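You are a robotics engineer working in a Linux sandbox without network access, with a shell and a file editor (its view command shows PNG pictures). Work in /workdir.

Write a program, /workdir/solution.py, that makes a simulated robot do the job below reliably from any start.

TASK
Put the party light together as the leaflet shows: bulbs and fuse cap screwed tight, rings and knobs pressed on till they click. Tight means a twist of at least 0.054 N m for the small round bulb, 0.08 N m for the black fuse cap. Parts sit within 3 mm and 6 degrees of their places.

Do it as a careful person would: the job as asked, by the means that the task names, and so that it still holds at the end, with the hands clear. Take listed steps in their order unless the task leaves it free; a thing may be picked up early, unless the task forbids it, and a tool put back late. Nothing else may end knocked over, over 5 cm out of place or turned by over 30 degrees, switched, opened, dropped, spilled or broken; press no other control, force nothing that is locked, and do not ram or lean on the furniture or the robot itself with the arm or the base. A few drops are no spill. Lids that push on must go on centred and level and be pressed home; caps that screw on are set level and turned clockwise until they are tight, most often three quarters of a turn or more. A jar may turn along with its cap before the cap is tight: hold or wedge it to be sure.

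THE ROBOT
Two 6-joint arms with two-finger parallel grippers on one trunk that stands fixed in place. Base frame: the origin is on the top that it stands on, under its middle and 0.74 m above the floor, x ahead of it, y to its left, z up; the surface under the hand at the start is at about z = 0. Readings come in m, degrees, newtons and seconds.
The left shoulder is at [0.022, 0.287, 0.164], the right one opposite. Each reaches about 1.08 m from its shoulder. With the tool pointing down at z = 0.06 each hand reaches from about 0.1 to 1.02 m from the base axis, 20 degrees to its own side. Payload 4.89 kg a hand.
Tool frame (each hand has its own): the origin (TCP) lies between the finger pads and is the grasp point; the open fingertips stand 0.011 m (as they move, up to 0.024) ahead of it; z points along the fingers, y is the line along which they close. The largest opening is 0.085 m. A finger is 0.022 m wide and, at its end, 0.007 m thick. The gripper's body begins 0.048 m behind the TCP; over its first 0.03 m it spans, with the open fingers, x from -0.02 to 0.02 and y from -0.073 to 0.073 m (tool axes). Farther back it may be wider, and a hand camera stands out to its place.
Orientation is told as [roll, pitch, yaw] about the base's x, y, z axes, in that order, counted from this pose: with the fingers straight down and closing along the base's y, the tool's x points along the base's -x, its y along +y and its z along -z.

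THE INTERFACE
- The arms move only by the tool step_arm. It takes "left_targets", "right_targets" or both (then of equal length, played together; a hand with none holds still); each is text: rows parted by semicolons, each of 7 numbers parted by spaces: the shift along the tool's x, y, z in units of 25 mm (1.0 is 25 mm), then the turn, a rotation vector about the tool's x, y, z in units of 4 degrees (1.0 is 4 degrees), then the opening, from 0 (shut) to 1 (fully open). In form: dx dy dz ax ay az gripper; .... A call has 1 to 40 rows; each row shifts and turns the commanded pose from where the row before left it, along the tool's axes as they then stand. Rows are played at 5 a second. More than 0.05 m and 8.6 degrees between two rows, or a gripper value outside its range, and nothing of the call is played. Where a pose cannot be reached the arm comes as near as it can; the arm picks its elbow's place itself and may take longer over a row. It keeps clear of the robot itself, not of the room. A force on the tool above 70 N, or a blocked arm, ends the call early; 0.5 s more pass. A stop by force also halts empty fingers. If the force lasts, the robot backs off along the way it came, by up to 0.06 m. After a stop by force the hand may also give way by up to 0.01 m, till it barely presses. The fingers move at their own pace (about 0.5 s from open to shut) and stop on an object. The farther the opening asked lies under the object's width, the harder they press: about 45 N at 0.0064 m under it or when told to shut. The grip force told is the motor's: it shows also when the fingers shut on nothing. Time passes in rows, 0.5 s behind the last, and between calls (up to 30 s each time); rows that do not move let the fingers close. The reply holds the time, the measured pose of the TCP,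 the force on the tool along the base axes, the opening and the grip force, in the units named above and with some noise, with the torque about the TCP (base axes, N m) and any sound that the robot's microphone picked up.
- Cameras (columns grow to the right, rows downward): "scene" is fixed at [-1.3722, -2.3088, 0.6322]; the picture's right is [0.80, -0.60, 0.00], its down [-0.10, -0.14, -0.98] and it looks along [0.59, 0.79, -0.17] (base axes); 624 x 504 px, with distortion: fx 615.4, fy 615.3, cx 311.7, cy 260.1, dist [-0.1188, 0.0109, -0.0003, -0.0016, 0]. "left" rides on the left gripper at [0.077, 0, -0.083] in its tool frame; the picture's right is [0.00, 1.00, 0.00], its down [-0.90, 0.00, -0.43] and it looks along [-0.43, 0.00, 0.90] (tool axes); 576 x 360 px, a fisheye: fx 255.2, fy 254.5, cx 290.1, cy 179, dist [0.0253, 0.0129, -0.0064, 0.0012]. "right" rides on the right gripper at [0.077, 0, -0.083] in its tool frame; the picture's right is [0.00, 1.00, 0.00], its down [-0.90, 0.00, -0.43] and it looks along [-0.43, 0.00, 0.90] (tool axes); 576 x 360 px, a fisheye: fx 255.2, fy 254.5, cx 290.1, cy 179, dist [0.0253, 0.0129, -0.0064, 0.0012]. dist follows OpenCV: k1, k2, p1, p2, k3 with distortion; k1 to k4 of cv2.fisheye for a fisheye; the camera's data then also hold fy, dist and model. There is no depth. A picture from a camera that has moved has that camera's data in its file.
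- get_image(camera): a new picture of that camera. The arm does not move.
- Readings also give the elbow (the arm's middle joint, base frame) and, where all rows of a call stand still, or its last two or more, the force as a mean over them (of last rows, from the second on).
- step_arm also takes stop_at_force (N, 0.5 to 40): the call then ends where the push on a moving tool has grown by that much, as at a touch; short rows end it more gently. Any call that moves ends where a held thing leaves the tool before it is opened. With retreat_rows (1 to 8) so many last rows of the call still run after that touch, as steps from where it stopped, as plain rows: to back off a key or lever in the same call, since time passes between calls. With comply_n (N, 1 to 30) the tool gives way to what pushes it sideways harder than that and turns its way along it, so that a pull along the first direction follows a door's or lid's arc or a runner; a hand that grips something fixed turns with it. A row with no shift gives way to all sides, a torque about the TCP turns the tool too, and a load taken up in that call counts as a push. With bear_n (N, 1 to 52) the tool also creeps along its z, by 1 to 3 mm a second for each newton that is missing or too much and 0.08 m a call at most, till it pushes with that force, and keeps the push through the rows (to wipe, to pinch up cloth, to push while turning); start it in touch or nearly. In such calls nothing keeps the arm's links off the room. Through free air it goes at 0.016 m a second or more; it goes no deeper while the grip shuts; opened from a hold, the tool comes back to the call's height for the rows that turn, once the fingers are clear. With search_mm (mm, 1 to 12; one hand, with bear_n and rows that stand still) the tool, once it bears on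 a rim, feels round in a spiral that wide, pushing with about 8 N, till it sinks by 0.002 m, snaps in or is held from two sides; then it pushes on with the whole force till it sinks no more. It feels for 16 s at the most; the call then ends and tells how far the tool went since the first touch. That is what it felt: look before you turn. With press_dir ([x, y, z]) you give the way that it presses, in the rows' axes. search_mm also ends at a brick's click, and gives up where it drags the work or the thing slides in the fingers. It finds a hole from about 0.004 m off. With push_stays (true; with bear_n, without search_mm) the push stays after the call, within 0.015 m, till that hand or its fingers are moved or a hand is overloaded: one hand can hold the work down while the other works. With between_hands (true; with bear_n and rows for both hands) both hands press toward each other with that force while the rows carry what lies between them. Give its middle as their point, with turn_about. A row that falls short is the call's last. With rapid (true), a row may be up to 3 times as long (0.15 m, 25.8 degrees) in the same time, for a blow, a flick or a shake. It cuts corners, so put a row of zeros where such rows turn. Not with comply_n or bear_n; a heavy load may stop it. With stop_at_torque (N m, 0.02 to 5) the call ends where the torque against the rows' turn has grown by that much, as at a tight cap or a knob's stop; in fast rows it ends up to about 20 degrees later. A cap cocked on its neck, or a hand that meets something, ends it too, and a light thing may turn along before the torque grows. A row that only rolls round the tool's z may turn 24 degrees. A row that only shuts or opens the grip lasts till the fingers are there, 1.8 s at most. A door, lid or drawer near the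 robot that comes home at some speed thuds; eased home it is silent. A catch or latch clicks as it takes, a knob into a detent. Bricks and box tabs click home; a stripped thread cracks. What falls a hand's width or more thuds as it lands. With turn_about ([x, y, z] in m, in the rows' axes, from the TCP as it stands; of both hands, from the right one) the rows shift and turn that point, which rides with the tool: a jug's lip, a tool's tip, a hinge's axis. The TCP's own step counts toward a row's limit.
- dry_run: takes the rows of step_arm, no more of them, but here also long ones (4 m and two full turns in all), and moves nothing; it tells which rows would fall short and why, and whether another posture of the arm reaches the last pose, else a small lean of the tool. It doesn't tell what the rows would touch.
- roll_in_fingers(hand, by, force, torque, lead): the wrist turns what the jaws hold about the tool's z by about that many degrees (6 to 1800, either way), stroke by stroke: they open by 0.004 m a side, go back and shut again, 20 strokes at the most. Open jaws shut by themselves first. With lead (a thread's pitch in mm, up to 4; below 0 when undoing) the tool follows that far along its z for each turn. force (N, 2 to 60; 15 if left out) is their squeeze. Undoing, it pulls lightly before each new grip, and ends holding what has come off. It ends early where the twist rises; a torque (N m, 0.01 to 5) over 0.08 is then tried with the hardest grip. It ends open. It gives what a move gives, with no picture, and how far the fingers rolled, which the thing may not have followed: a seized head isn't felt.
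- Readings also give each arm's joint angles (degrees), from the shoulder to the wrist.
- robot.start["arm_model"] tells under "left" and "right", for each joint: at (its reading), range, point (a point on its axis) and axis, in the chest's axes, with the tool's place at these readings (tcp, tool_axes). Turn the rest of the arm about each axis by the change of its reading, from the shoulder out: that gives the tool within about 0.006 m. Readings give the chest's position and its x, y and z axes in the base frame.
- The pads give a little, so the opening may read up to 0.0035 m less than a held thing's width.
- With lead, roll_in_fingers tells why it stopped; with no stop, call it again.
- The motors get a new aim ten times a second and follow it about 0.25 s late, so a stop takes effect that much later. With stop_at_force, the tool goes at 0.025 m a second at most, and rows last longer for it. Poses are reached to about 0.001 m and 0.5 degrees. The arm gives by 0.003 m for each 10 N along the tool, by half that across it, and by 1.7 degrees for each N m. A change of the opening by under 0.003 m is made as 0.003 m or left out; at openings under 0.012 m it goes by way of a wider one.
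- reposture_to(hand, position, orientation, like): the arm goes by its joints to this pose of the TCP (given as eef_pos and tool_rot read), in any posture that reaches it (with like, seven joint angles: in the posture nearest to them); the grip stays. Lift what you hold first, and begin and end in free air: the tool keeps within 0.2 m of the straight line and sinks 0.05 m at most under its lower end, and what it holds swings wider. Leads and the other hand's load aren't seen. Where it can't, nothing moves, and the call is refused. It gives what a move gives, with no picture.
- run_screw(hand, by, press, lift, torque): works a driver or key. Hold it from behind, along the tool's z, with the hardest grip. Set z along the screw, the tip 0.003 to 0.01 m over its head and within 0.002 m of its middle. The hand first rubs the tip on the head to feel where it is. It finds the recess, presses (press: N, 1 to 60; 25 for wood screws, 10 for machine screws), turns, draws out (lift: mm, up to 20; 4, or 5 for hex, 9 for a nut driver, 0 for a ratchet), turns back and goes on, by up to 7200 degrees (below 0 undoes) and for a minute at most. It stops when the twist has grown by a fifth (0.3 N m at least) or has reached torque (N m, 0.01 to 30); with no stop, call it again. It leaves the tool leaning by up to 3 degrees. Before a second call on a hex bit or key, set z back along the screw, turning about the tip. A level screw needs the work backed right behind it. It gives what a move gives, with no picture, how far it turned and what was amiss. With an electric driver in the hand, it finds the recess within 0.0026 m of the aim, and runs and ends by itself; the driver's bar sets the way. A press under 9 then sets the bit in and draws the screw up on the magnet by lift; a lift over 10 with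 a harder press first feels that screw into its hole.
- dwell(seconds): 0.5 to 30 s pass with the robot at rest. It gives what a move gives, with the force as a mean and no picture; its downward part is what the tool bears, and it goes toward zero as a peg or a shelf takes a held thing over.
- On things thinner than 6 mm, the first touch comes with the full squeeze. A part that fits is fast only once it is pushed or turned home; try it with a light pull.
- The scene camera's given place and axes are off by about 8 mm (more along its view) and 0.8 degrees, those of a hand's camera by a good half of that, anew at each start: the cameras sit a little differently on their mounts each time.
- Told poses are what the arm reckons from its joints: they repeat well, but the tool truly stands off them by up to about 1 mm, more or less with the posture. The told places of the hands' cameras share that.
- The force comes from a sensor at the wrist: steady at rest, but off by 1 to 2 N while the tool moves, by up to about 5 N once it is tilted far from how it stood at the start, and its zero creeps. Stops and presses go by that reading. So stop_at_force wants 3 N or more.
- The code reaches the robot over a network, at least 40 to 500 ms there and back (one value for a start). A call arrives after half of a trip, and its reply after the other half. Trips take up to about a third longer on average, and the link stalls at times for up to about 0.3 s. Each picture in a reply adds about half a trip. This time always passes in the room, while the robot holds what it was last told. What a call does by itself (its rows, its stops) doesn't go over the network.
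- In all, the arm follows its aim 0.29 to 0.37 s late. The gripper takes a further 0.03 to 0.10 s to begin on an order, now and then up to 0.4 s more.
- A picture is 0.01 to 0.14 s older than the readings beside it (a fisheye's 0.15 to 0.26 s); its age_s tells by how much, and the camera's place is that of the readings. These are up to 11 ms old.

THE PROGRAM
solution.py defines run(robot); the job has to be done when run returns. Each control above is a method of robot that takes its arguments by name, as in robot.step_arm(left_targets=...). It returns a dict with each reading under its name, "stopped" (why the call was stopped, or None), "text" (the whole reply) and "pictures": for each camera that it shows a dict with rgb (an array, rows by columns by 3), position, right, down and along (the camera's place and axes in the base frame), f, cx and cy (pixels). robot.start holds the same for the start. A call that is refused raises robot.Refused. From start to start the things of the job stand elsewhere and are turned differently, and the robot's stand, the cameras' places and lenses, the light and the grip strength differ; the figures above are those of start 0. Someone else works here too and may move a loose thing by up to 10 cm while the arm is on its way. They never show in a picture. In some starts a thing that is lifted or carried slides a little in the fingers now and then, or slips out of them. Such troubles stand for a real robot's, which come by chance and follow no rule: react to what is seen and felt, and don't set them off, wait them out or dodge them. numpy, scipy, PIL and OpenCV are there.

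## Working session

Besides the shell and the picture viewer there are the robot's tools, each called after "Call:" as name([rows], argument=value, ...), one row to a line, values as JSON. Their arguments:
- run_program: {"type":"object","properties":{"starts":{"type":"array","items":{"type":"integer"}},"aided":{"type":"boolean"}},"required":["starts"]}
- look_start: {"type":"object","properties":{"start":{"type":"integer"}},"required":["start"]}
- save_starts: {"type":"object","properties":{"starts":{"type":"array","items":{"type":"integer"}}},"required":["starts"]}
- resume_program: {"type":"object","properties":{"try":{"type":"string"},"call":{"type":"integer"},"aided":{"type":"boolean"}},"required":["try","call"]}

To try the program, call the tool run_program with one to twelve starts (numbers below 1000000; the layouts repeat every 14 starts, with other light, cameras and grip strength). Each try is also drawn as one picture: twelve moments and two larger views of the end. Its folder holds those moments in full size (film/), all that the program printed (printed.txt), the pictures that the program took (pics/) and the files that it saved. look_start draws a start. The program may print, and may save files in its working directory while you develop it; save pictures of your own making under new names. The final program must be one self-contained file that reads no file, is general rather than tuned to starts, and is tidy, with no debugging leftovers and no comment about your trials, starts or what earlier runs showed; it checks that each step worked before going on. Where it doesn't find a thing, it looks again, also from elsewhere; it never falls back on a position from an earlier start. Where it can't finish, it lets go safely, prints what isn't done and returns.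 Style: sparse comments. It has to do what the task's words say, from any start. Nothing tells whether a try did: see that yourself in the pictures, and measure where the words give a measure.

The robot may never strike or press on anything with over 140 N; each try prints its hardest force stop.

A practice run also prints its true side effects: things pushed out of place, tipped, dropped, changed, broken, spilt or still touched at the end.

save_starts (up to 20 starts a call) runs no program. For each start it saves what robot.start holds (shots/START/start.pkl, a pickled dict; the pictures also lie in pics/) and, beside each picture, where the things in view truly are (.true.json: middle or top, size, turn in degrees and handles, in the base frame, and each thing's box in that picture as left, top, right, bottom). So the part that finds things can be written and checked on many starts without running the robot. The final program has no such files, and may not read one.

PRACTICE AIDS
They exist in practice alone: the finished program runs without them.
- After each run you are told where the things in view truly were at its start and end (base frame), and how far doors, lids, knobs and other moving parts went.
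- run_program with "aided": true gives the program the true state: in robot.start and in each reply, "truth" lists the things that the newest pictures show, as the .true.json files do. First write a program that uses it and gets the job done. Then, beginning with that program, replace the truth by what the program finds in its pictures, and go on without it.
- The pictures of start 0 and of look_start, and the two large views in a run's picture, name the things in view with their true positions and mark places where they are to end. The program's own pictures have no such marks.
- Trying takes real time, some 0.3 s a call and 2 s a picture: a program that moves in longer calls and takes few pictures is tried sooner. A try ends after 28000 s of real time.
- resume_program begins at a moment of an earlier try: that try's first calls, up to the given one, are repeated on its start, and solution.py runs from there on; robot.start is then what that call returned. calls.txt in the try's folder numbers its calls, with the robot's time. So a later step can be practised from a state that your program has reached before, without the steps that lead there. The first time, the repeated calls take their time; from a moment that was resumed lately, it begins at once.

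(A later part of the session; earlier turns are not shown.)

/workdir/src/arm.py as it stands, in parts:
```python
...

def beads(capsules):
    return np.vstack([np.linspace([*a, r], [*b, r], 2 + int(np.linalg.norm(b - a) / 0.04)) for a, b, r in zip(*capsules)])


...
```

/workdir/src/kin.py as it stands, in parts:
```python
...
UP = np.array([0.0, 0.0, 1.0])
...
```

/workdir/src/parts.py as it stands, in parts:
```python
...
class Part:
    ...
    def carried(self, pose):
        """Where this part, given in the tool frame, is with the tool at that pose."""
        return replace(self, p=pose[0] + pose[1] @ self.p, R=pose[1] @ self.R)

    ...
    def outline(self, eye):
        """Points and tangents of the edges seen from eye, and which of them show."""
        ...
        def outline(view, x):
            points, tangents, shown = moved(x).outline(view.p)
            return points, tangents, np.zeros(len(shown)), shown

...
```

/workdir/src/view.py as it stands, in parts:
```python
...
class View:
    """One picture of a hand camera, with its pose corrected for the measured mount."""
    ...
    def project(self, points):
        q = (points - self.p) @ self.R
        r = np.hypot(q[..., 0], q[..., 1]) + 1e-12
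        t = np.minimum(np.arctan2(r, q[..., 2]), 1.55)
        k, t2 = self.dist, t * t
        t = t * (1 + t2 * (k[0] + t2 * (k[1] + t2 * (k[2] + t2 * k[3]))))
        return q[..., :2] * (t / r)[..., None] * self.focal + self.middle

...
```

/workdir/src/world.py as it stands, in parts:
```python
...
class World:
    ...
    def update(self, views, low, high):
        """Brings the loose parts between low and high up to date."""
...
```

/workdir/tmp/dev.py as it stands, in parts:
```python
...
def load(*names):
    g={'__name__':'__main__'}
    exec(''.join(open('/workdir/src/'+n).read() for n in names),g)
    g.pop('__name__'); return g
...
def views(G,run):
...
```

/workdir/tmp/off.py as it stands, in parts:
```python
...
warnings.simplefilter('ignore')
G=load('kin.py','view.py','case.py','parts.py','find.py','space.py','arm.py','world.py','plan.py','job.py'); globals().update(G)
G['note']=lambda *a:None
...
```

Call:
run_program(starts=[9])

```text
start 9: the program ran to its end; ended at 1666 s after 919 calls; force stops 0; side effects: none; picture: runs/020_start9/film.png
truly, at the start (base frame, m): party light case middle [0.305, 0.14, 0.039], turned -90.0 degrees; lamp reflector middle [0.294, 0.515, 0.007], turned -39.0 degrees; red lamp dome middle [0.422, 0.6, 0.026], turned 69.0 degrees; lamp reflector middle [0.428, 0.461, 0.007], turned 104.0 degrees; yellow lamp dome middle [0.333, 0.408, 0.026], turned -70.0 degrees; lamp reflector middle [0.112, 0.232, 0.007], turned -29.0 degrees; green lamp dome middle [0.131, 0.578, 0.026], turned -80.0 degrees; lamp reflector middle [0.17, 0.385, 0.007], turned 73.0 degrees; blue lamp dome middle [0.442, 0.277, 0.026], turned 95.0 degrees; cartridge fuse middle [0.216, -0.309, 0.021], turned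 -91.0 degrees; small round bulb middle [0.096, 0.153, 0.01], turned 177.0 degrees; chrome dome ring middle [0.585, -0.135, 0.007], turned 73.0 degrees; small round bulb middle [0.335, -0.27, 0.01], turned 148.0 degrees; chrome dome ring middle [0.452, -0.129, 0.007], turned -122.0 degrees; small round bulb middle [0.071, 0.093, 0.01], turned -23.0 degrees; chrome dome ring middle [0.328, -0.125, 0.007], turned -154.0 degrees
truly, at the end (base frame, m): party light case middle [0.305, 0.14, 0.039], turned -90.0 degrees; lamp reflector middle [0.332, 0.008, 0.071], turned -146.0 degrees; red lamp dome middle [0.333, 0.272, 0.09], turned 78.0 degrees; lamp reflector middle [0.291, 0.24, 0.065], turned 116.0 degrees; yellow lamp dome middle [0.332, 0.184, 0.09], turned -111.0 degrees; green lamp dome middle [0.332, 0.097, 0.09], turned 55.0 degrees; blue lamp dome middle [0.332, 0.008, 0.09], turned 5.0 degrees; cartridge fuse middle [0.258, 0.009, 0.074], turned -61.0 degrees; chrome dome ring middle [0.333, 0.272, 0.065], turned 109.0 degrees; chrome dome ring middle [0.331, 0.008, 0.065], turned -111.0 degrees; chrome dome ring middle [0.331, 0.096, 0.065], turned 150.0 degrees; chrome dome ring middle [0.332, 0.184, 0.065], turned -67.0 degrees; cream control knob middle [0.153, 0.038, 0.009], turned 114.0 degrees; cream control knob middle [0.431, -0.24, 0.009], turned -80.0 degrees; black fuse cap middle [0.258, 0.008, 0.084], turned -112.0 degrees; insulating tape middle [0.6, -0.39, 0.01], turned -90.0 degrees
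Stopped: it doesn't go in. Not done: knob, knob
left 2 sim 1665.5 real 2125
```

```bash
cd /workdir/runs/020_start9; wc notes.txt; grep -v "pic " notes.txt | cut -c1-170 | sed -n 4,125p
```

```text
  705  5113 27861 notes.txt
calibration left 16 [    1.      1.4     3.1     0.3    -2.3     1.3   305.3   140.2    58.8 -1570.2   835.5]
calibration right 16 [    1.7    -0.7     4.5    -2.2    -4.8     3.    304.7   140.3    58.3 -1570.6   903.7]
== reflector red t=108.7 call 56
take reflector [0.427 0.463 0.   ] left (30, 0)
   glance [(array([ 6. , -1.3]), np.float64(0.38))]
   confirm [0.5 2.2] 0.0 0.29
   grip 0.0368 17.8
   seat (45,)
   hold loose [-8.6  0.  13.6] [-0.   3.8  0. ] 0.34
   hold firm [-0.  0. -0.] [ 0.  0. -0.] 0.04
   case [ 0.5 -0.1  0.4 -0.9] 0.96
   hold loose [ 0.2 -0.5  1.2] [-0.   9.3  0. ] 0.46
   hold firm [0.1 0.1 0. ] [ 0. -0. -0.] 0.26
   case [-0.1 -0.2  0.4  1. ] 0.99
   hold loose [ 2.3 -0.  -3. ] [-0.  2.  0.] 0.51
   hold firm [-0. -0. -0.] [-0. -0.  0.] 0.47
   case [ 0.1  0.1  0.4 -0.7] 0.92
   down 0.4 [-0.8  0.6  2.6]
== reflector yellow t=149.9 call 77
take reflector [0.112 0.232 0.   ] left (-60, 12)
   glance [(array([-1.1, -0.6]), np.float64(0.58))]
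   confirm [0.8 0.5] 0.0 0.60
   grip 0.038 23.3
   seat (15,)
   hold loose [ 0.7 -0.   1.2] [0.  6.3 0. ] 0.69
   hold firm [0.1 1.  0. ] [0. 0. 0.] 0.31
   case [0.2 0.1 0.2 1. ] 0.86
   hold loose [-0.4 -0.   0.5] [ 0.  -0.4  0. ] 0.55
   hold firm [-0. -0.  0.] [0. 0. 0.] 0.59
   case [-0.1 -0.   0.4  0.9] 0.85
   [92 step] stopped in row 5 (left hand): the force on the tool changed by as much as was asked; the commanded pose now lies on the row's line, as far along as the tool 
   down 11.2 [ 0.   0.1 -0.1]
   [93 step] the left tool went since the first touch: [-0.001, 0.0011, -0.0019] | stopped in row 3 (left hand): it sank and bears again, or is held from two sides; the c
   felt -3.4 [ 0.6 -1.3 -0.1]
== reflector green t=187.6 call 95
   dry run says no: left (-45, 33)
take reflector [0.17  0.385 0.   ] right (165, -15)
   glance [(array([-0.1, -0.5]), np.float64(0.71))]
   confirm [0.2 0.2] 0.0 0.69
   grip 0.038 23.3
   seat (-15,)
   hold loose [ 0.9  0.1 -1.6] [ 0.   0.1 -0. ] 0.82
   hold firm [-0.1  0.  -0. ] [ 0. -0. -0.] 0.68
   case [-0.6  0.1 -0.2 -0.8] 0.90
   hold loose [0.4 0.1 0.2] [ 0.   1.3 -0. ] 0.79
   hold firm [0.5 0.1 0. ] [ 0.   1.2 -0. ] 0.77
   case [ 0.3 -0.1 -0.  -0.9] 0.91
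   [112 step] stopped in row 9 (right hand): the force on the tool changed by as much as was asked; the commanded pose now lies on the row's line, as far along as the too
   down 4.5 [-0.9  0.3 -0.5]
   [113 step] the right tool went since the first touch: [0.0, -0.0014, -0.0012] | stopped in row 3 (right hand): it sank and bears again, or is held from two sides; the 
   felt -1.9 [-0.1  1.7 -0.3]
== reflector blue t=240.9 call 115
take reflector [0.299 0.517 0.   ] left (60, 12)
   glance [(array([-4.2, -0.7]), np.float64(0.67))]
   confirm [-0.   0.4] 0.0 0.34
   grip 0.0376 21.8
   seat (-45,)
   hold loose [2.4 0.1 0.8] [0.  7.8 0. ] 0.58
   hold firm [0.  0.1 0. ] [-0. -0. -0.] 0.27
   case [ 0.2 -0.4  0.1 -0.5] 0.98
   hold loose [-0.4 -0.1  0.4] [-0.  -1.2 -0. ] 0.44
   hold firm [-0. -0. -0.] [-0. -0. -0.] 0.50
   case [-0.1  0.2  0.6  0.9] 0.98
   down 1.2 [-0.2 -0.5  1.5]
== bulb red t=279.7 call 133
take bulb [ 0.339 -0.262  0.012] right (0, 40)
   glance [(array([ 0.2, -0.4]), np.float64(0.94))]
   confirm [0.  0.3] 0.4 0.82
   grip 0.0248 19.7
   seat (75,)
   hold loose [ 1.5  0.2 -0.4] [-0.2 -5.5  0.1] 0.74
   hold firm [ 1.1  0.2 -0. ] [-0.2 -4.5  0.2] 0.76
   case [-0.4  0.4  0.  -0.8] 0.62
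   hold loose [ 0.2  0.  -0.2] [ 0.2 -5.4 -0.2] 0.70
   hold firm [ 0.  0. -0.] [-0.2  0.2  0.1] 0.61
   case [ 0.  -0.3  0.2  0.3] 0.59
   [149 step] stopped in row 7 (right hand): the force on the tool changed by as much as was asked; the commanded pose now lies on the row's line, as far along as the too
   down -0.4 [-3.1 -0.8 -0.5]
   dry run says no: right (75,)
   dry run says no: right (90,)
   dry run says no: right (60,)
   dry run says no: right (105,)
   dry run says no: right (120,)
   case [ 0.5  0.3 -0.  -0.6] 0.84
   rolled 1040.0 None z 48.2
   [159 roll] stopped: the twist at the wrist rose to the torque asked for
   rolled 28.0 the twist at the wrist rose to the torque asked for z 47.3
== bulb yellow t=409.6 call 162
take bulb [ 0.411 -0.242  0.012] right (0, 33)
   glance [(array([-0. ,  0.1]), np.float64(0.84))]
   confirm [ 0.5 -0.2] 0.9 0.74
   grip 0.0248 18.1
   seat (30,)
   hold loose [-0.5  0.1  1.2] [-0.9 27.   0.8] 0.54
   hold firm [0.6 0.1 0. ] [-0.1 -3.2  0.1] 0.68
   case [ 0.   0.3 -0.   0.2] 0.78
   hold loose [-3.9 -0.   3.5] [ 0.3 16.3 -0.3] 0.58
   hold firm [-0.1  0.  -0. ] [ 0.2 -0.2 -0.1] 0.61
   case [-0.2  0.1  0.1 -0.2] 0.80
   [177 step] stopped in row 7 (right hand): the force on the tool changed by as much as was asked; the commanded pose now lies on the row's line, as far along as the too
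   down -0.1 [-2.6 -0.4 -1.5]
   case [ 0.  -0.  -0.  -0.8] 0.88
   rolled 1040.0 None z 48.8
   [186 roll] stopped: the twist at the wrist rose to the torque asked for
   rolled 29.0 the twist at the wrist rose to the torque asked for z 49.0
== bulb green t=532.9 call 189
take bulb [0.097 0.163 0.012] right (0, 33)
   glance [(array([-0.6, -0.7]), np.float64(0.79))]
   confirm [-0.3 -0.4] 0.8 0.75
   grip 0.0248 18.4
   seat (-15,)
   hold loose [-3.   0.2  3.2] [-1.2  1.1  1.1] 0.51
   hold firm [0.2 0.2 0. ] [-0.5 -1.6  0.4] 0.50
   case [ 0.3 -0.2 -0.  -0.1] 0.86
   hold loose [-3.   0.   2.6] [ 0.  14.2 -0. ] 0.57
   hold firm [-0.3  0.   0. ] [ 0.  -0.5 -0. ] 0.58
   case [ 0.4 -0.   0.  -0.5] 0.87
   [205 step] stopped in row 7 (right hand): the force on the tool changed by as much as was asked; the commanded pose now lies on the row's line, as far along as the too
   down -0.2 [-0.3  1.  -2. ]
   case [-0.2 -0.2 -0.2  1.8] 0.83
   rolled 1050.0 None z 47.6
   [214 roll] stopped: the twist at the wrist rose to the torque asked for
```

View /workdir/runs/020_start9/film.png

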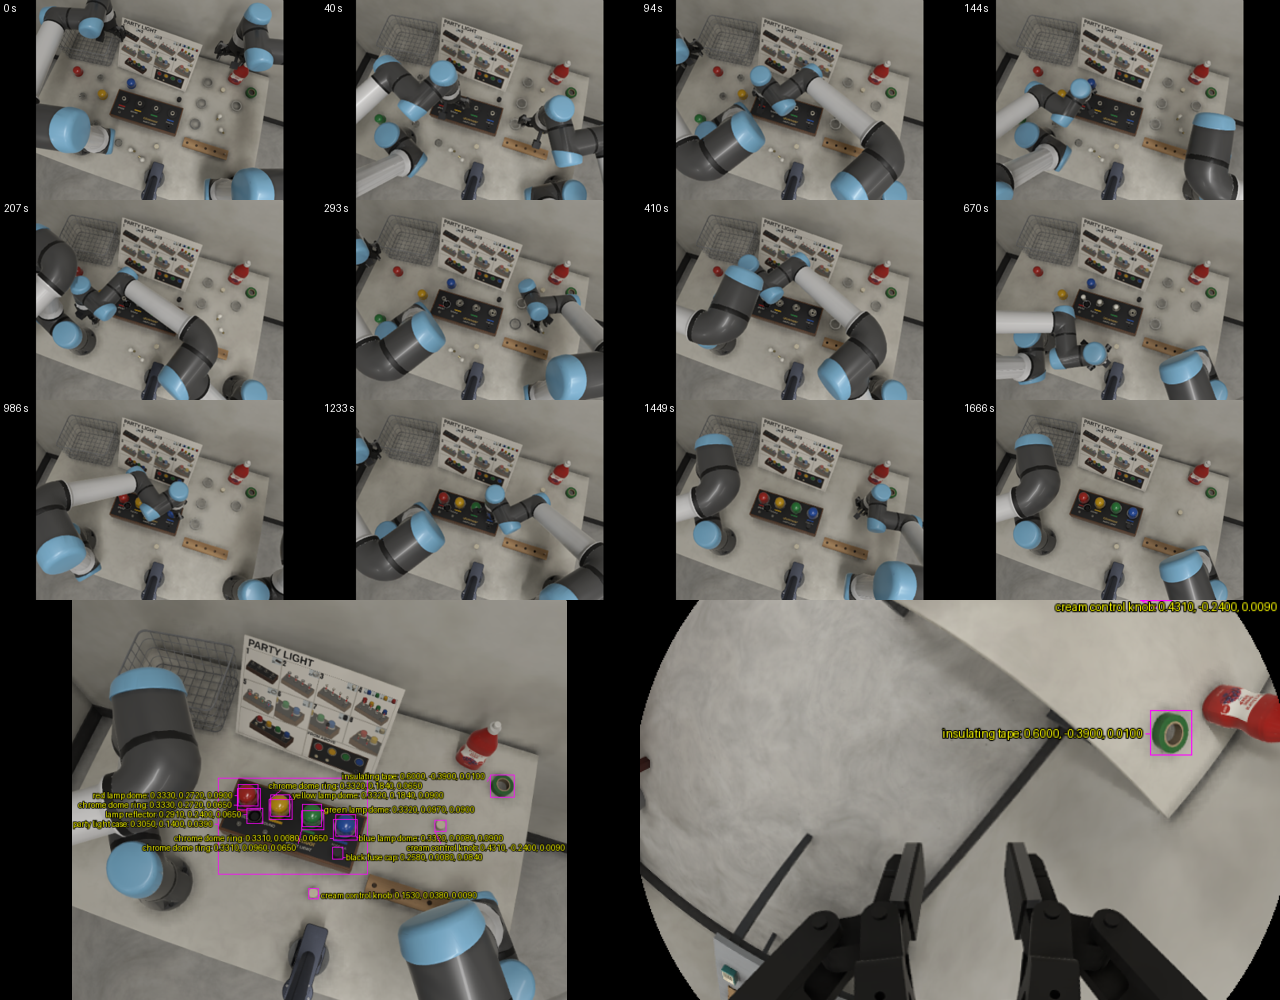

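```bash
cd /workdir/runs/020_start9; grep -v "pic \|case \[\|rolled\|roll\]\|step\] stopped in row . (.* hand): the force" notes.txt | sed 's/np.float64//g; s/array//g; s/   */ /g' | cut -c1-110 | awk '/== bulb blue/{f=1} f' | head -175 | tr '\n' ';' | sed 's/;==/\n==/g' | cut -c1-900
cat > /workdir/tmp/rv.py <<'EOF'
from dev import *
import warnings; warnings.simplefilter('ignore')
G=load('kin.py','view.py','case.py','parts.py','find.py','space.py','arm.py','world.py','plan.py','job.py'); globals().update(G)
G['note']=lambda *a:None
def kept(run):
    out=[]
    with open(glob.glob(f'/workdir/runs/{run}*/views.pkl')[0],'rb') as f:
        while True:
            try: out.append(pickle.load(f))
            except EOFError: return out
def view(k):
    p=dict(k['picture']); p['rgb']=cv2.imdecode(p['rgb'],1)
    return View(p,k['tcp'],k['mount'],k['width'],k['capsules'])
def held(k): return k['held'] and Part(*k['held']).carried(k['pose'])
def crop(v,p,parts=(),half=70,sc=2,label=''):
    u=v.project(p); x0,y0=int(u[0]-half),int(u[1]-half)
    im=cv2.getRectSubPix(np.clip(v.soft,0,255).astype(np.uint8)[...,::-1].copy(),(2*half,2*half),(x0+half-0.5,y0+half-0.5)); im=cv2.resize(im,None,fx=sc,fy=sc,interpolation=cv2.INTER_CUBIC)
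    for q,col in zip(parts,((0,255,0),(0,0,255),(255,0,255))):
        pts,_,sh=q.outline(v.p)[:3]
        for w in v.project(pts[sh]): cv2.circle(im,(int(round((w[0]-x0+.5)*sc-.5)),int(round((w[1]-y0+.5)*sc-.5))),0,col,-1)
    cv2.putText(im,label,(2,12),0,0.4,(0,255,255)); return im
def sheet(out,cols,f='m1.png'):
    out=out+[out[0]*0]*(-len(out)%cols)
    cv2.imwrite(f,np.vstack([np.hstack(out[i:i+cols]) for i in range(0,len(out),cols)]))
EOF
cd /workdir/tmp; cat > t.py <<'EOF'
from rv import *
K=kept('020'); out=[]
for k in K:
    if k['held'] and k['held'][0]=='reflector':
        v=view(k); h=held(k); out.append(crop(v,h.p+0.007*UP,[h],60,3,str(k['n'])))
sheet(out[:8],4)
EOF
python3 t.py
```

```text
== bulb blue t=654.7 call 217;take bulb [0.067 0.086 0.012] left (0, 0); glance [(([ 0.6, -0.5]), (0.65))]; confirm [-0.9 0.4] 1.0 0.63; grip 0.0244 17.1; dry run says no: left (); lay down at [ 0.349 -0.4 0.03 ];take bulb [ 0.35 -0.4 0.012] left (0, 40); glance [(([-0.1, 0.5]), (0.87))]; confirm [-0.3 0.1] 0.2 0.68; grip 0.0248 20.0; seat (-60,); hold loose [ 0.6 -0. 0.2] [ 0.1 -1.2 -0.1] 0.74; hold firm [ 0.6 -0. 0. ] [ 0.2 -0.3 -0.1] 0.73; hold loose [ 0.6 0. -0.4] [-0.3 -1.2 0.2] 0.64; hold firm [0.1 0. 0. ] [-0.3 0.2 0.2] 0.66; down 0.2 [-0.9 0.5 0.8]
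== dome red t=816.5 call 260;take red dome [0.422 0.601 0. ] left (15, 0); glance [(([ 0.6, -0.5]), (0.96))]; confirm [0.4 0. ] 0.0 0.89; grip 0.0468 21.0; seat (45,); hold loose [ 1.6 0.4 -1.4] [0. 0. 0.] 0.54; hold firm [-0.1 -0. -0. ] [-0. 0. -0.] 0.41; hold loose [ 2.3 0.1 -2.2] [ 0. -0.5 0. ] 0.84; hold firm [ 0. 0.1 -0.4] [0. 0. 0.] 0.58; hold loose [-0. 0. -0.2] [ 0. -0.8 0. ] 0.81; hold firm [ 0. -0. 0.] [ 0. -0. 0.] 0.85; [277 step] stopped in row 18 (left hand): the force on the tool changed by as much as was asked; the commande; down 15.6 [ 0. 0.1 -0.3]; [278 step] the left tool went since the first touch: [-0.001, 0.0, -0.0058] | stopped in row 3 (left hand): i; felt 8.3 [-0.2 -0.2 0.6]; hold loose [ 5. -0. -0.6] [-0. 17.1 -0. ] 0.85; hold firm [-0. 0. -0.] [0. 0. 0.] 0.22; hold loose [ 0.2 -0. 0.4] [-0. 1.5 0. ] 0.75; hold firm [-0. -0. 0.] [-0. 0. 0.] 0.69; [284 step] stopp
== dome yellow t=865.4 call 286;take yellow dome [0.333 0.408 0. ] left (75, 0); glance [(([-0.2, 0.8]), (0.96))]; confirm [0. 0.] 0.0 0.00;take yellow dome [0.333 0.409 0. ] left (75, 0); glance [];take yellow dome [0.383 0.417 0. ] left (75, 0); glance [(([5.2, 4.5]), (0.94))]; confirm [ 0.4 -0. ] 0.0 0.81; grip 0.0468 19.9; seat (30,); hold loose [ 2.3 -0. -3. ] [-0. 0.5 0. ] 0.78; hold firm [ 1.4 0.2 -1. ] [ 0. 0. -0.] 0.67; hold loose [ 0.9 -0.2 -1.9] [-0. -0.4 0. ] 0.59; hold firm [ 0. 0. -0.] [ 0. 0. -0.] 0.60; [308 step] stopped in row 18 (left hand): the force on the tool changed by as much as was asked; the commande; down 14.6 [0.1 0.3 0.4]; [309 step] the left tool went since the first touch: [-0.0023, -0.0016, -0.0149] | stopped in row 3 (left han; felt -0.2 [-0.1 0.4 0.4]
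== dome green t=910.0 call 311;take green dome [0.131 0.579 0. ] left (-120, -15); glance [(([-0.4, -0.5]), (0.74))]; confirm [-0.5 -0.8] 0.0 0.62; grip 0.0464 18.7; seat (15,); hold loose [ 1.5 0. -3.1] [-0. -3.7 0. ] 0.81; hold firm [ 0.8 -0.2 -0. ] [-0. -0. 0.] 0.51; hold loose [0.9 0. 0.1] [ 0. 3.5 -0. ] 0.72; hold firm [ 0. -0. 0.] [-0. 0. 0.] 0.76; [326 step] stopped in row 23 (left hand): the force on the tool changed by as much as was asked; the commande; down 3.9 [-1.5 0.2 0.5]; [327 step] the left tool went since the first touch: [-0.0039, -0.0017, -0.0021] | stopped in row 3 (left han; felt 1.9 [ 0. 0.6 -0.2]
== dome blue t=955.5 call 329;take blue dome [0.443 0.278 0. ] left (45, 0); glance [(([0.6, 0.2]), (0.98))]; confirm [ 0. -0.] 0.0 0.84; grip 0.0464 20.4; seat (-45,); hold loose [ 1.9 -0. -2.2] [0. 0.4 0. ] 0.85; hold firm [ 1.9 -0. -2.4] [-0. -0. 0.] 0.87; hold loose [-0. 0. -0.1] [ 0. -0.5 0. ] 0.82; hold firm [0. 0. 0.] [ 0. -0. 0.] 0.81; [344 step] stopped in row 17 (left hand): the force on the tool changed by as much as was asked; the commande; down 16.1 [-0.1 0. 0.4]; [345 step] the left tool went since the first touch: [0.0002, 0.0005, -0.0138] | stopped in row 3 (left hand); felt 2.0 [-0.2 0.3 0.7]
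== ring red t=989.0 call 347;take ring [ 0.585 -0.135 0. ] right (15, 0); glance [(([0.1, 0.7]), (0.62))]; confirm [ 0.3 -0. ] 0.0 0.55; grip 0.0592 20.2; seat (60,); hold loose [0. 0.1 0.2] [ 0. 0.9 -0. ] 0.61; hold firm [0.1 0.1 0. ] [ 0. 1.1 -0. ] 0.59; hold loose [ 0.3 0. -0.2] [ 0. 0.4 -0. ] 0.65; hold firm [0. 0. 0.] [-0. 0. 0.] 0.64; [363 step] stopped in row 26 (right hand): the force on the tool changed by as much as was asked; the command; down 7.5 [ 0.5 -0.7 -0.4]; [364 step] the right tool went since the first touch: [0.0, 0.0011, -0.006] | stopped in row 3 (right hand): ; felt -0.2 [ 0.4 -0.8 0.7]; touch z 35.2; [372 step] heard: snap; press 30 True z 33.9
== ring yellow t=1057.7 call 375;take ring [ 0.497 -0.32 0. ] right (0, 0); glance [(([-0.4, 0.2]), (0.53))]; confirm [ 0.5 -0.1] 0.0 0.44; grip 0.0592 20.4; seat (45,); hold loose [ 0.2 0.3 -0.1] [ 0. 1. -0.] 0.61; hold firm [0.1 0.3 0. ] [-0. 0.8 0. ] 0.60; hold loose [ 0.2 -0. -0.1] [-0. 0.5 0. ] 0.57; hold firm [-0. -0. 0.] [-0. 0. 0.] 0.56; [390 step] stopped in row 16 (right hand): the force on the tool changed by as much as was asked; the command; down 25.7 [ 0.5 -0.9 1.1]; [391 step] the right tool went since the first touch: [0.0007, 0.0016, -0.0026]; felt 23.3 [-5.1 -2.2 8.1]; hold loose [-4.1 0.9 6.2] [ 0. -7.1 -0. ] 0.22; hold firm [ 0. -0.1 0. ] [-0. 0. 0.] 0.13; hold loose [ 1.9 -0. -1. ] [ 0. 3.6 -0. ] 0.19; hold firm [ 0. -0.1 0. ] [-0. 0. 0.] 0.14; [397 step] stopped in row 18 (right hand): the force on the tool changed by as much as was asked; the command; down 23.1 [ 0
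== ring green t=1149.6 call 409;take ring [ 0.329 -0.124 0. ] right (15, 0); glance [(([-0.5, 0.4]), (0.54))]; confirm [-0. -0.6] 0.0 0.49; grip 0.0584 17.9; seat (-45,); hold loose [-0.7 0.1 0.3] [ 0. 1. -0.] 0.55; hold firm [-0.4 0.1 0. ] [0. 1.2 0. ] 0.57; hold loose [-0.3 0. 0.3] [ 0. -0.1 -0. ] 0.58; hold firm [0. 0. 0.] [ 0. 0. -0.] 0.57; [424 step] stopped in row 28 (right hand): the force on the tool changed by as much as was asked; the command; down 2.4 [ 0.3 -0.8 0.9]; touch z 35.2; [432 step] heard: snap; press 30 True z 33.7; [433 step] stopped in row 2 (right hand): the held thing left the tool; the commanded pose is now the measure
== ring blue t=1196.5 call 435;take ring [ 0.452 -0.129 0. ] right (-75, 0); glance [(([-0.5, 0.5]), (0.51))]; confirm [0.2 0.2] 0.0 0.46; grip 0.0592 21.1; seat (-60,); hold loose [-0.7 0.2 0.2] [-0. 1.2 -0. ] 0.58; hold firm [-0.5 0.2 0. ] [-0. 1.3 -0. ] 0.58; hold loose [-0.2 -0. 0.2] [-0. 0.1 0. ] 0.61; hold firm [-0. 0. 0.] [-0. 0. 0.] 0.62; [450 step] stopped in row 13 (right hand): the force on the tool changed by as much as was asked; the command; down 32.4 [ 0.6 -0.3 0.2]; [451 step] the right tool went since the first touch: [-0.0028, 0.0014, -0.0018] | stopped in row 3 (right ha; felt -2.0 [ 0.2 -1.1 0.8]; touch z 35.1; [459 step] heard: snap; press 30 True z 33.7; [460 step] stopped in row 3 (right hand): the held thing left the tool; the commanded pose is now the measure
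== fuse None t=1251.1 call 462; dry run says no: right (15, 12);take fuse [ 0.215 -0.308 0.005] right (30, 12); confirm [-0.7 -0.3] 0.0 0.53; confirm [ 0.3 -0.6] 0.0 0.52; grip 0.0064 48.0; seat (60,); hold loose [0.1 0. 9.4] [ 0. 15.1 0. ] 0.34; hold firm [-0. 0. -0.] [0. 0. 0.] 0.29; hold loose [0.1 0.1 8.5] [ 0. 14. 0.] 0.49; hold firm [-0.2 0. -0. ] [0. 0. 0.] 0.48; down -0.2 [ 1.3 -0.3 0.9];
```

View /workdir/tmp/m1.png

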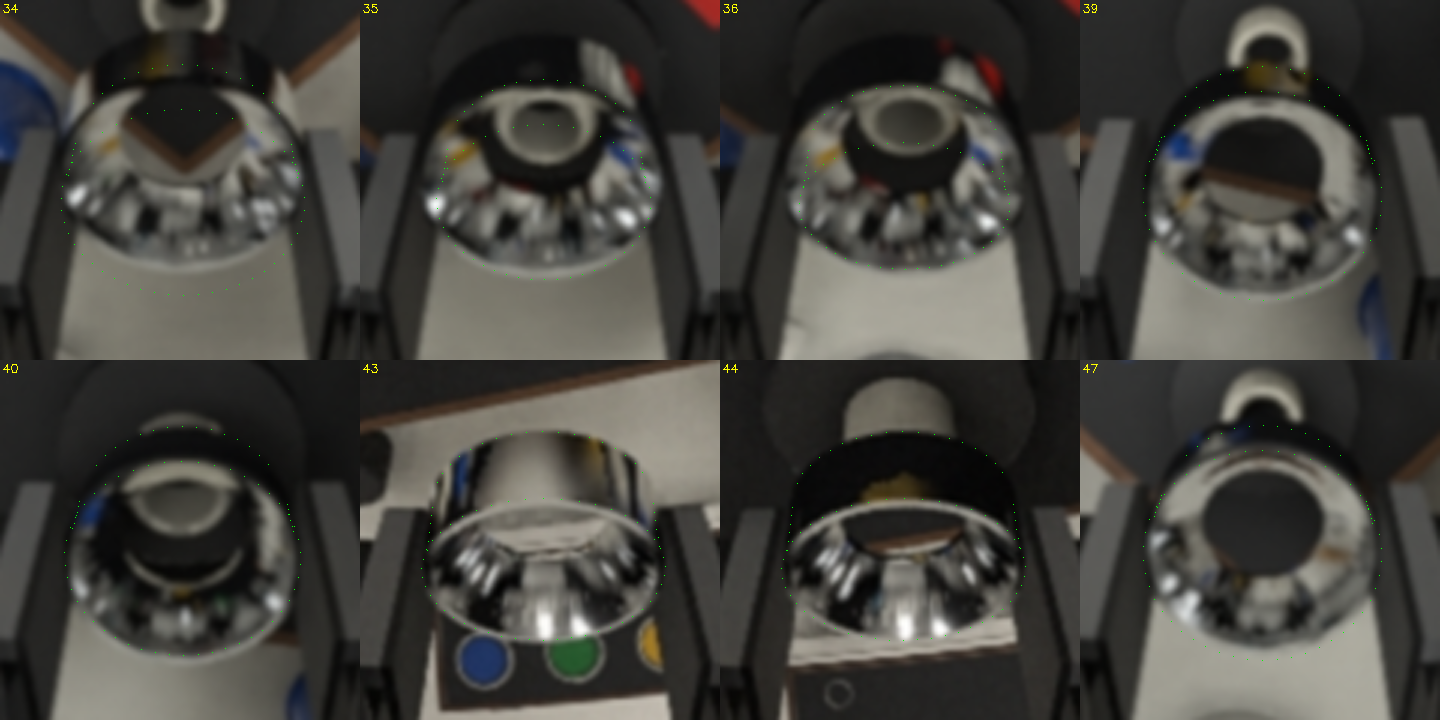

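```bash
cd /workdir && wc -l src/*.py && cat src/build.sh && tail -70 runs/020_start9/notes.txt | cut -c1-220
```

```text
  163 src/arm.py
   91 src/arm0.py
  116 src/case.py
   32 src/dbg.py
   19 src/e2.py
   22 src/e3.py
   21 src/e4.py
  166 src/find.py
  400 src/job.py
  122 src/kin.py
   53 src/mot0.py
  103 src/parts.py
  102 src/plan.py
   47 src/space.py
  150 src/view.py
   88 src/world.py
    9 src/x0.py
   19 src/x1.py
   12 src/x2.py
   19 src/x3.py
 1754 total
#!/bin/bash
cd /workdir/src
F="kin.py view.py case.py parts.py find.py space.py arm.py world.py plan.py job.py"
if [ "$1" = final ]; then cat $F | grep -v '#D$' > ../solution.py; else cat $F dbg.py "$@" > ../solution.py; fi
python3 -m pyflakes ../solution.py 2>/dev/null; python3 -c "import ast;ast.parse(open('/workdir/solution.py').read())"
   glance [(array([-0. , -0.3]), np.float64(0.85))]
   pic 144
   confirm [0.6 0.5] 0.0 0.66
   grip 0.026 24.9
   dry run says no: right (-30,)
   dry run says no: right (-15,)
   dry run says no: right (0,)
   dry run says no: right (-45,)
   dry run says no: right (15,)
   dry run says no: right (30,)
   dry run says no: right (-150,)
   dry run says no: right (45,)
   dry run says no: right (-165,)
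   dry run says no: right (-135,)
   dry run says no: right (-180,)
   dry run says no: right (165,)
   dry run says no: right (150,)
   dry run says no: right (135,)
   dry run says no: right (-60,)
   dry run says no: right (60,)
   dry run says no: right (120,)
   lay down at [ 0.43  -0.24   0.029]
take knob [ 0.43 -0.24 -0.  ] right (-30, 0)
   pic 145
   glance [(array([-0.6,  0.1]), np.float64(0.85))]
   pic 146
   confirm [0.4 0.6] 0.0 0.62
   grip 0.026 23.9
   dry run says no: right (-30,)
   dry run says no: right (-15,)
   dry run says no: right (0,)
   dry run says no: right (-45,)
   dry run says no: right (15,)
   dry run says no: right (30,)
   dry run says no: right (-150,)
   dry run says no: right (-165,)
   dry run says no: right (45,)
   dry run says no: right (-135,)
   dry run says no: right (-180,)
   dry run says no: right (165,)
   dry run says no: right (150,)
   dry run says no: right (135,)
   dry run says no: right (-60,)
   dry run says no: right (60,)
   dry run says no: right (120,)
   lay down at [ 0.43  -0.24   0.029]
take knob [ 0.43 -0.24 -0.  ] right (-30, 0)
   pic 147
   glance [(array([-0.3,  0. ]), np.float64(0.8))]
   pic 148
   confirm [0.3 0.3] 0.0 0.62
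   grip 0.026 24.5
   dry run says no: right (-30,)
   dry run says no: right (-15,)
   dry run says no: right (0,)
   dry run says no: right (15,)
   dry run says no: right (-45,)
   dry run says no: right (30,)
   dry run says no: right (-150,)
   dry run says no: right (-165,)
   dry run says no: right (-135,)
   dry run says no: right (45,)
   dry run says no: right (-180,)
   dry run says no: right (165,)
   dry run says no: right (150,)
   dry run says no: right (135,)
   dry run says no: right (-60,)
   dry run says no: right (60,)
   dry run says no: right (120,)
   lay down at [ 0.43  -0.24   0.029]
```

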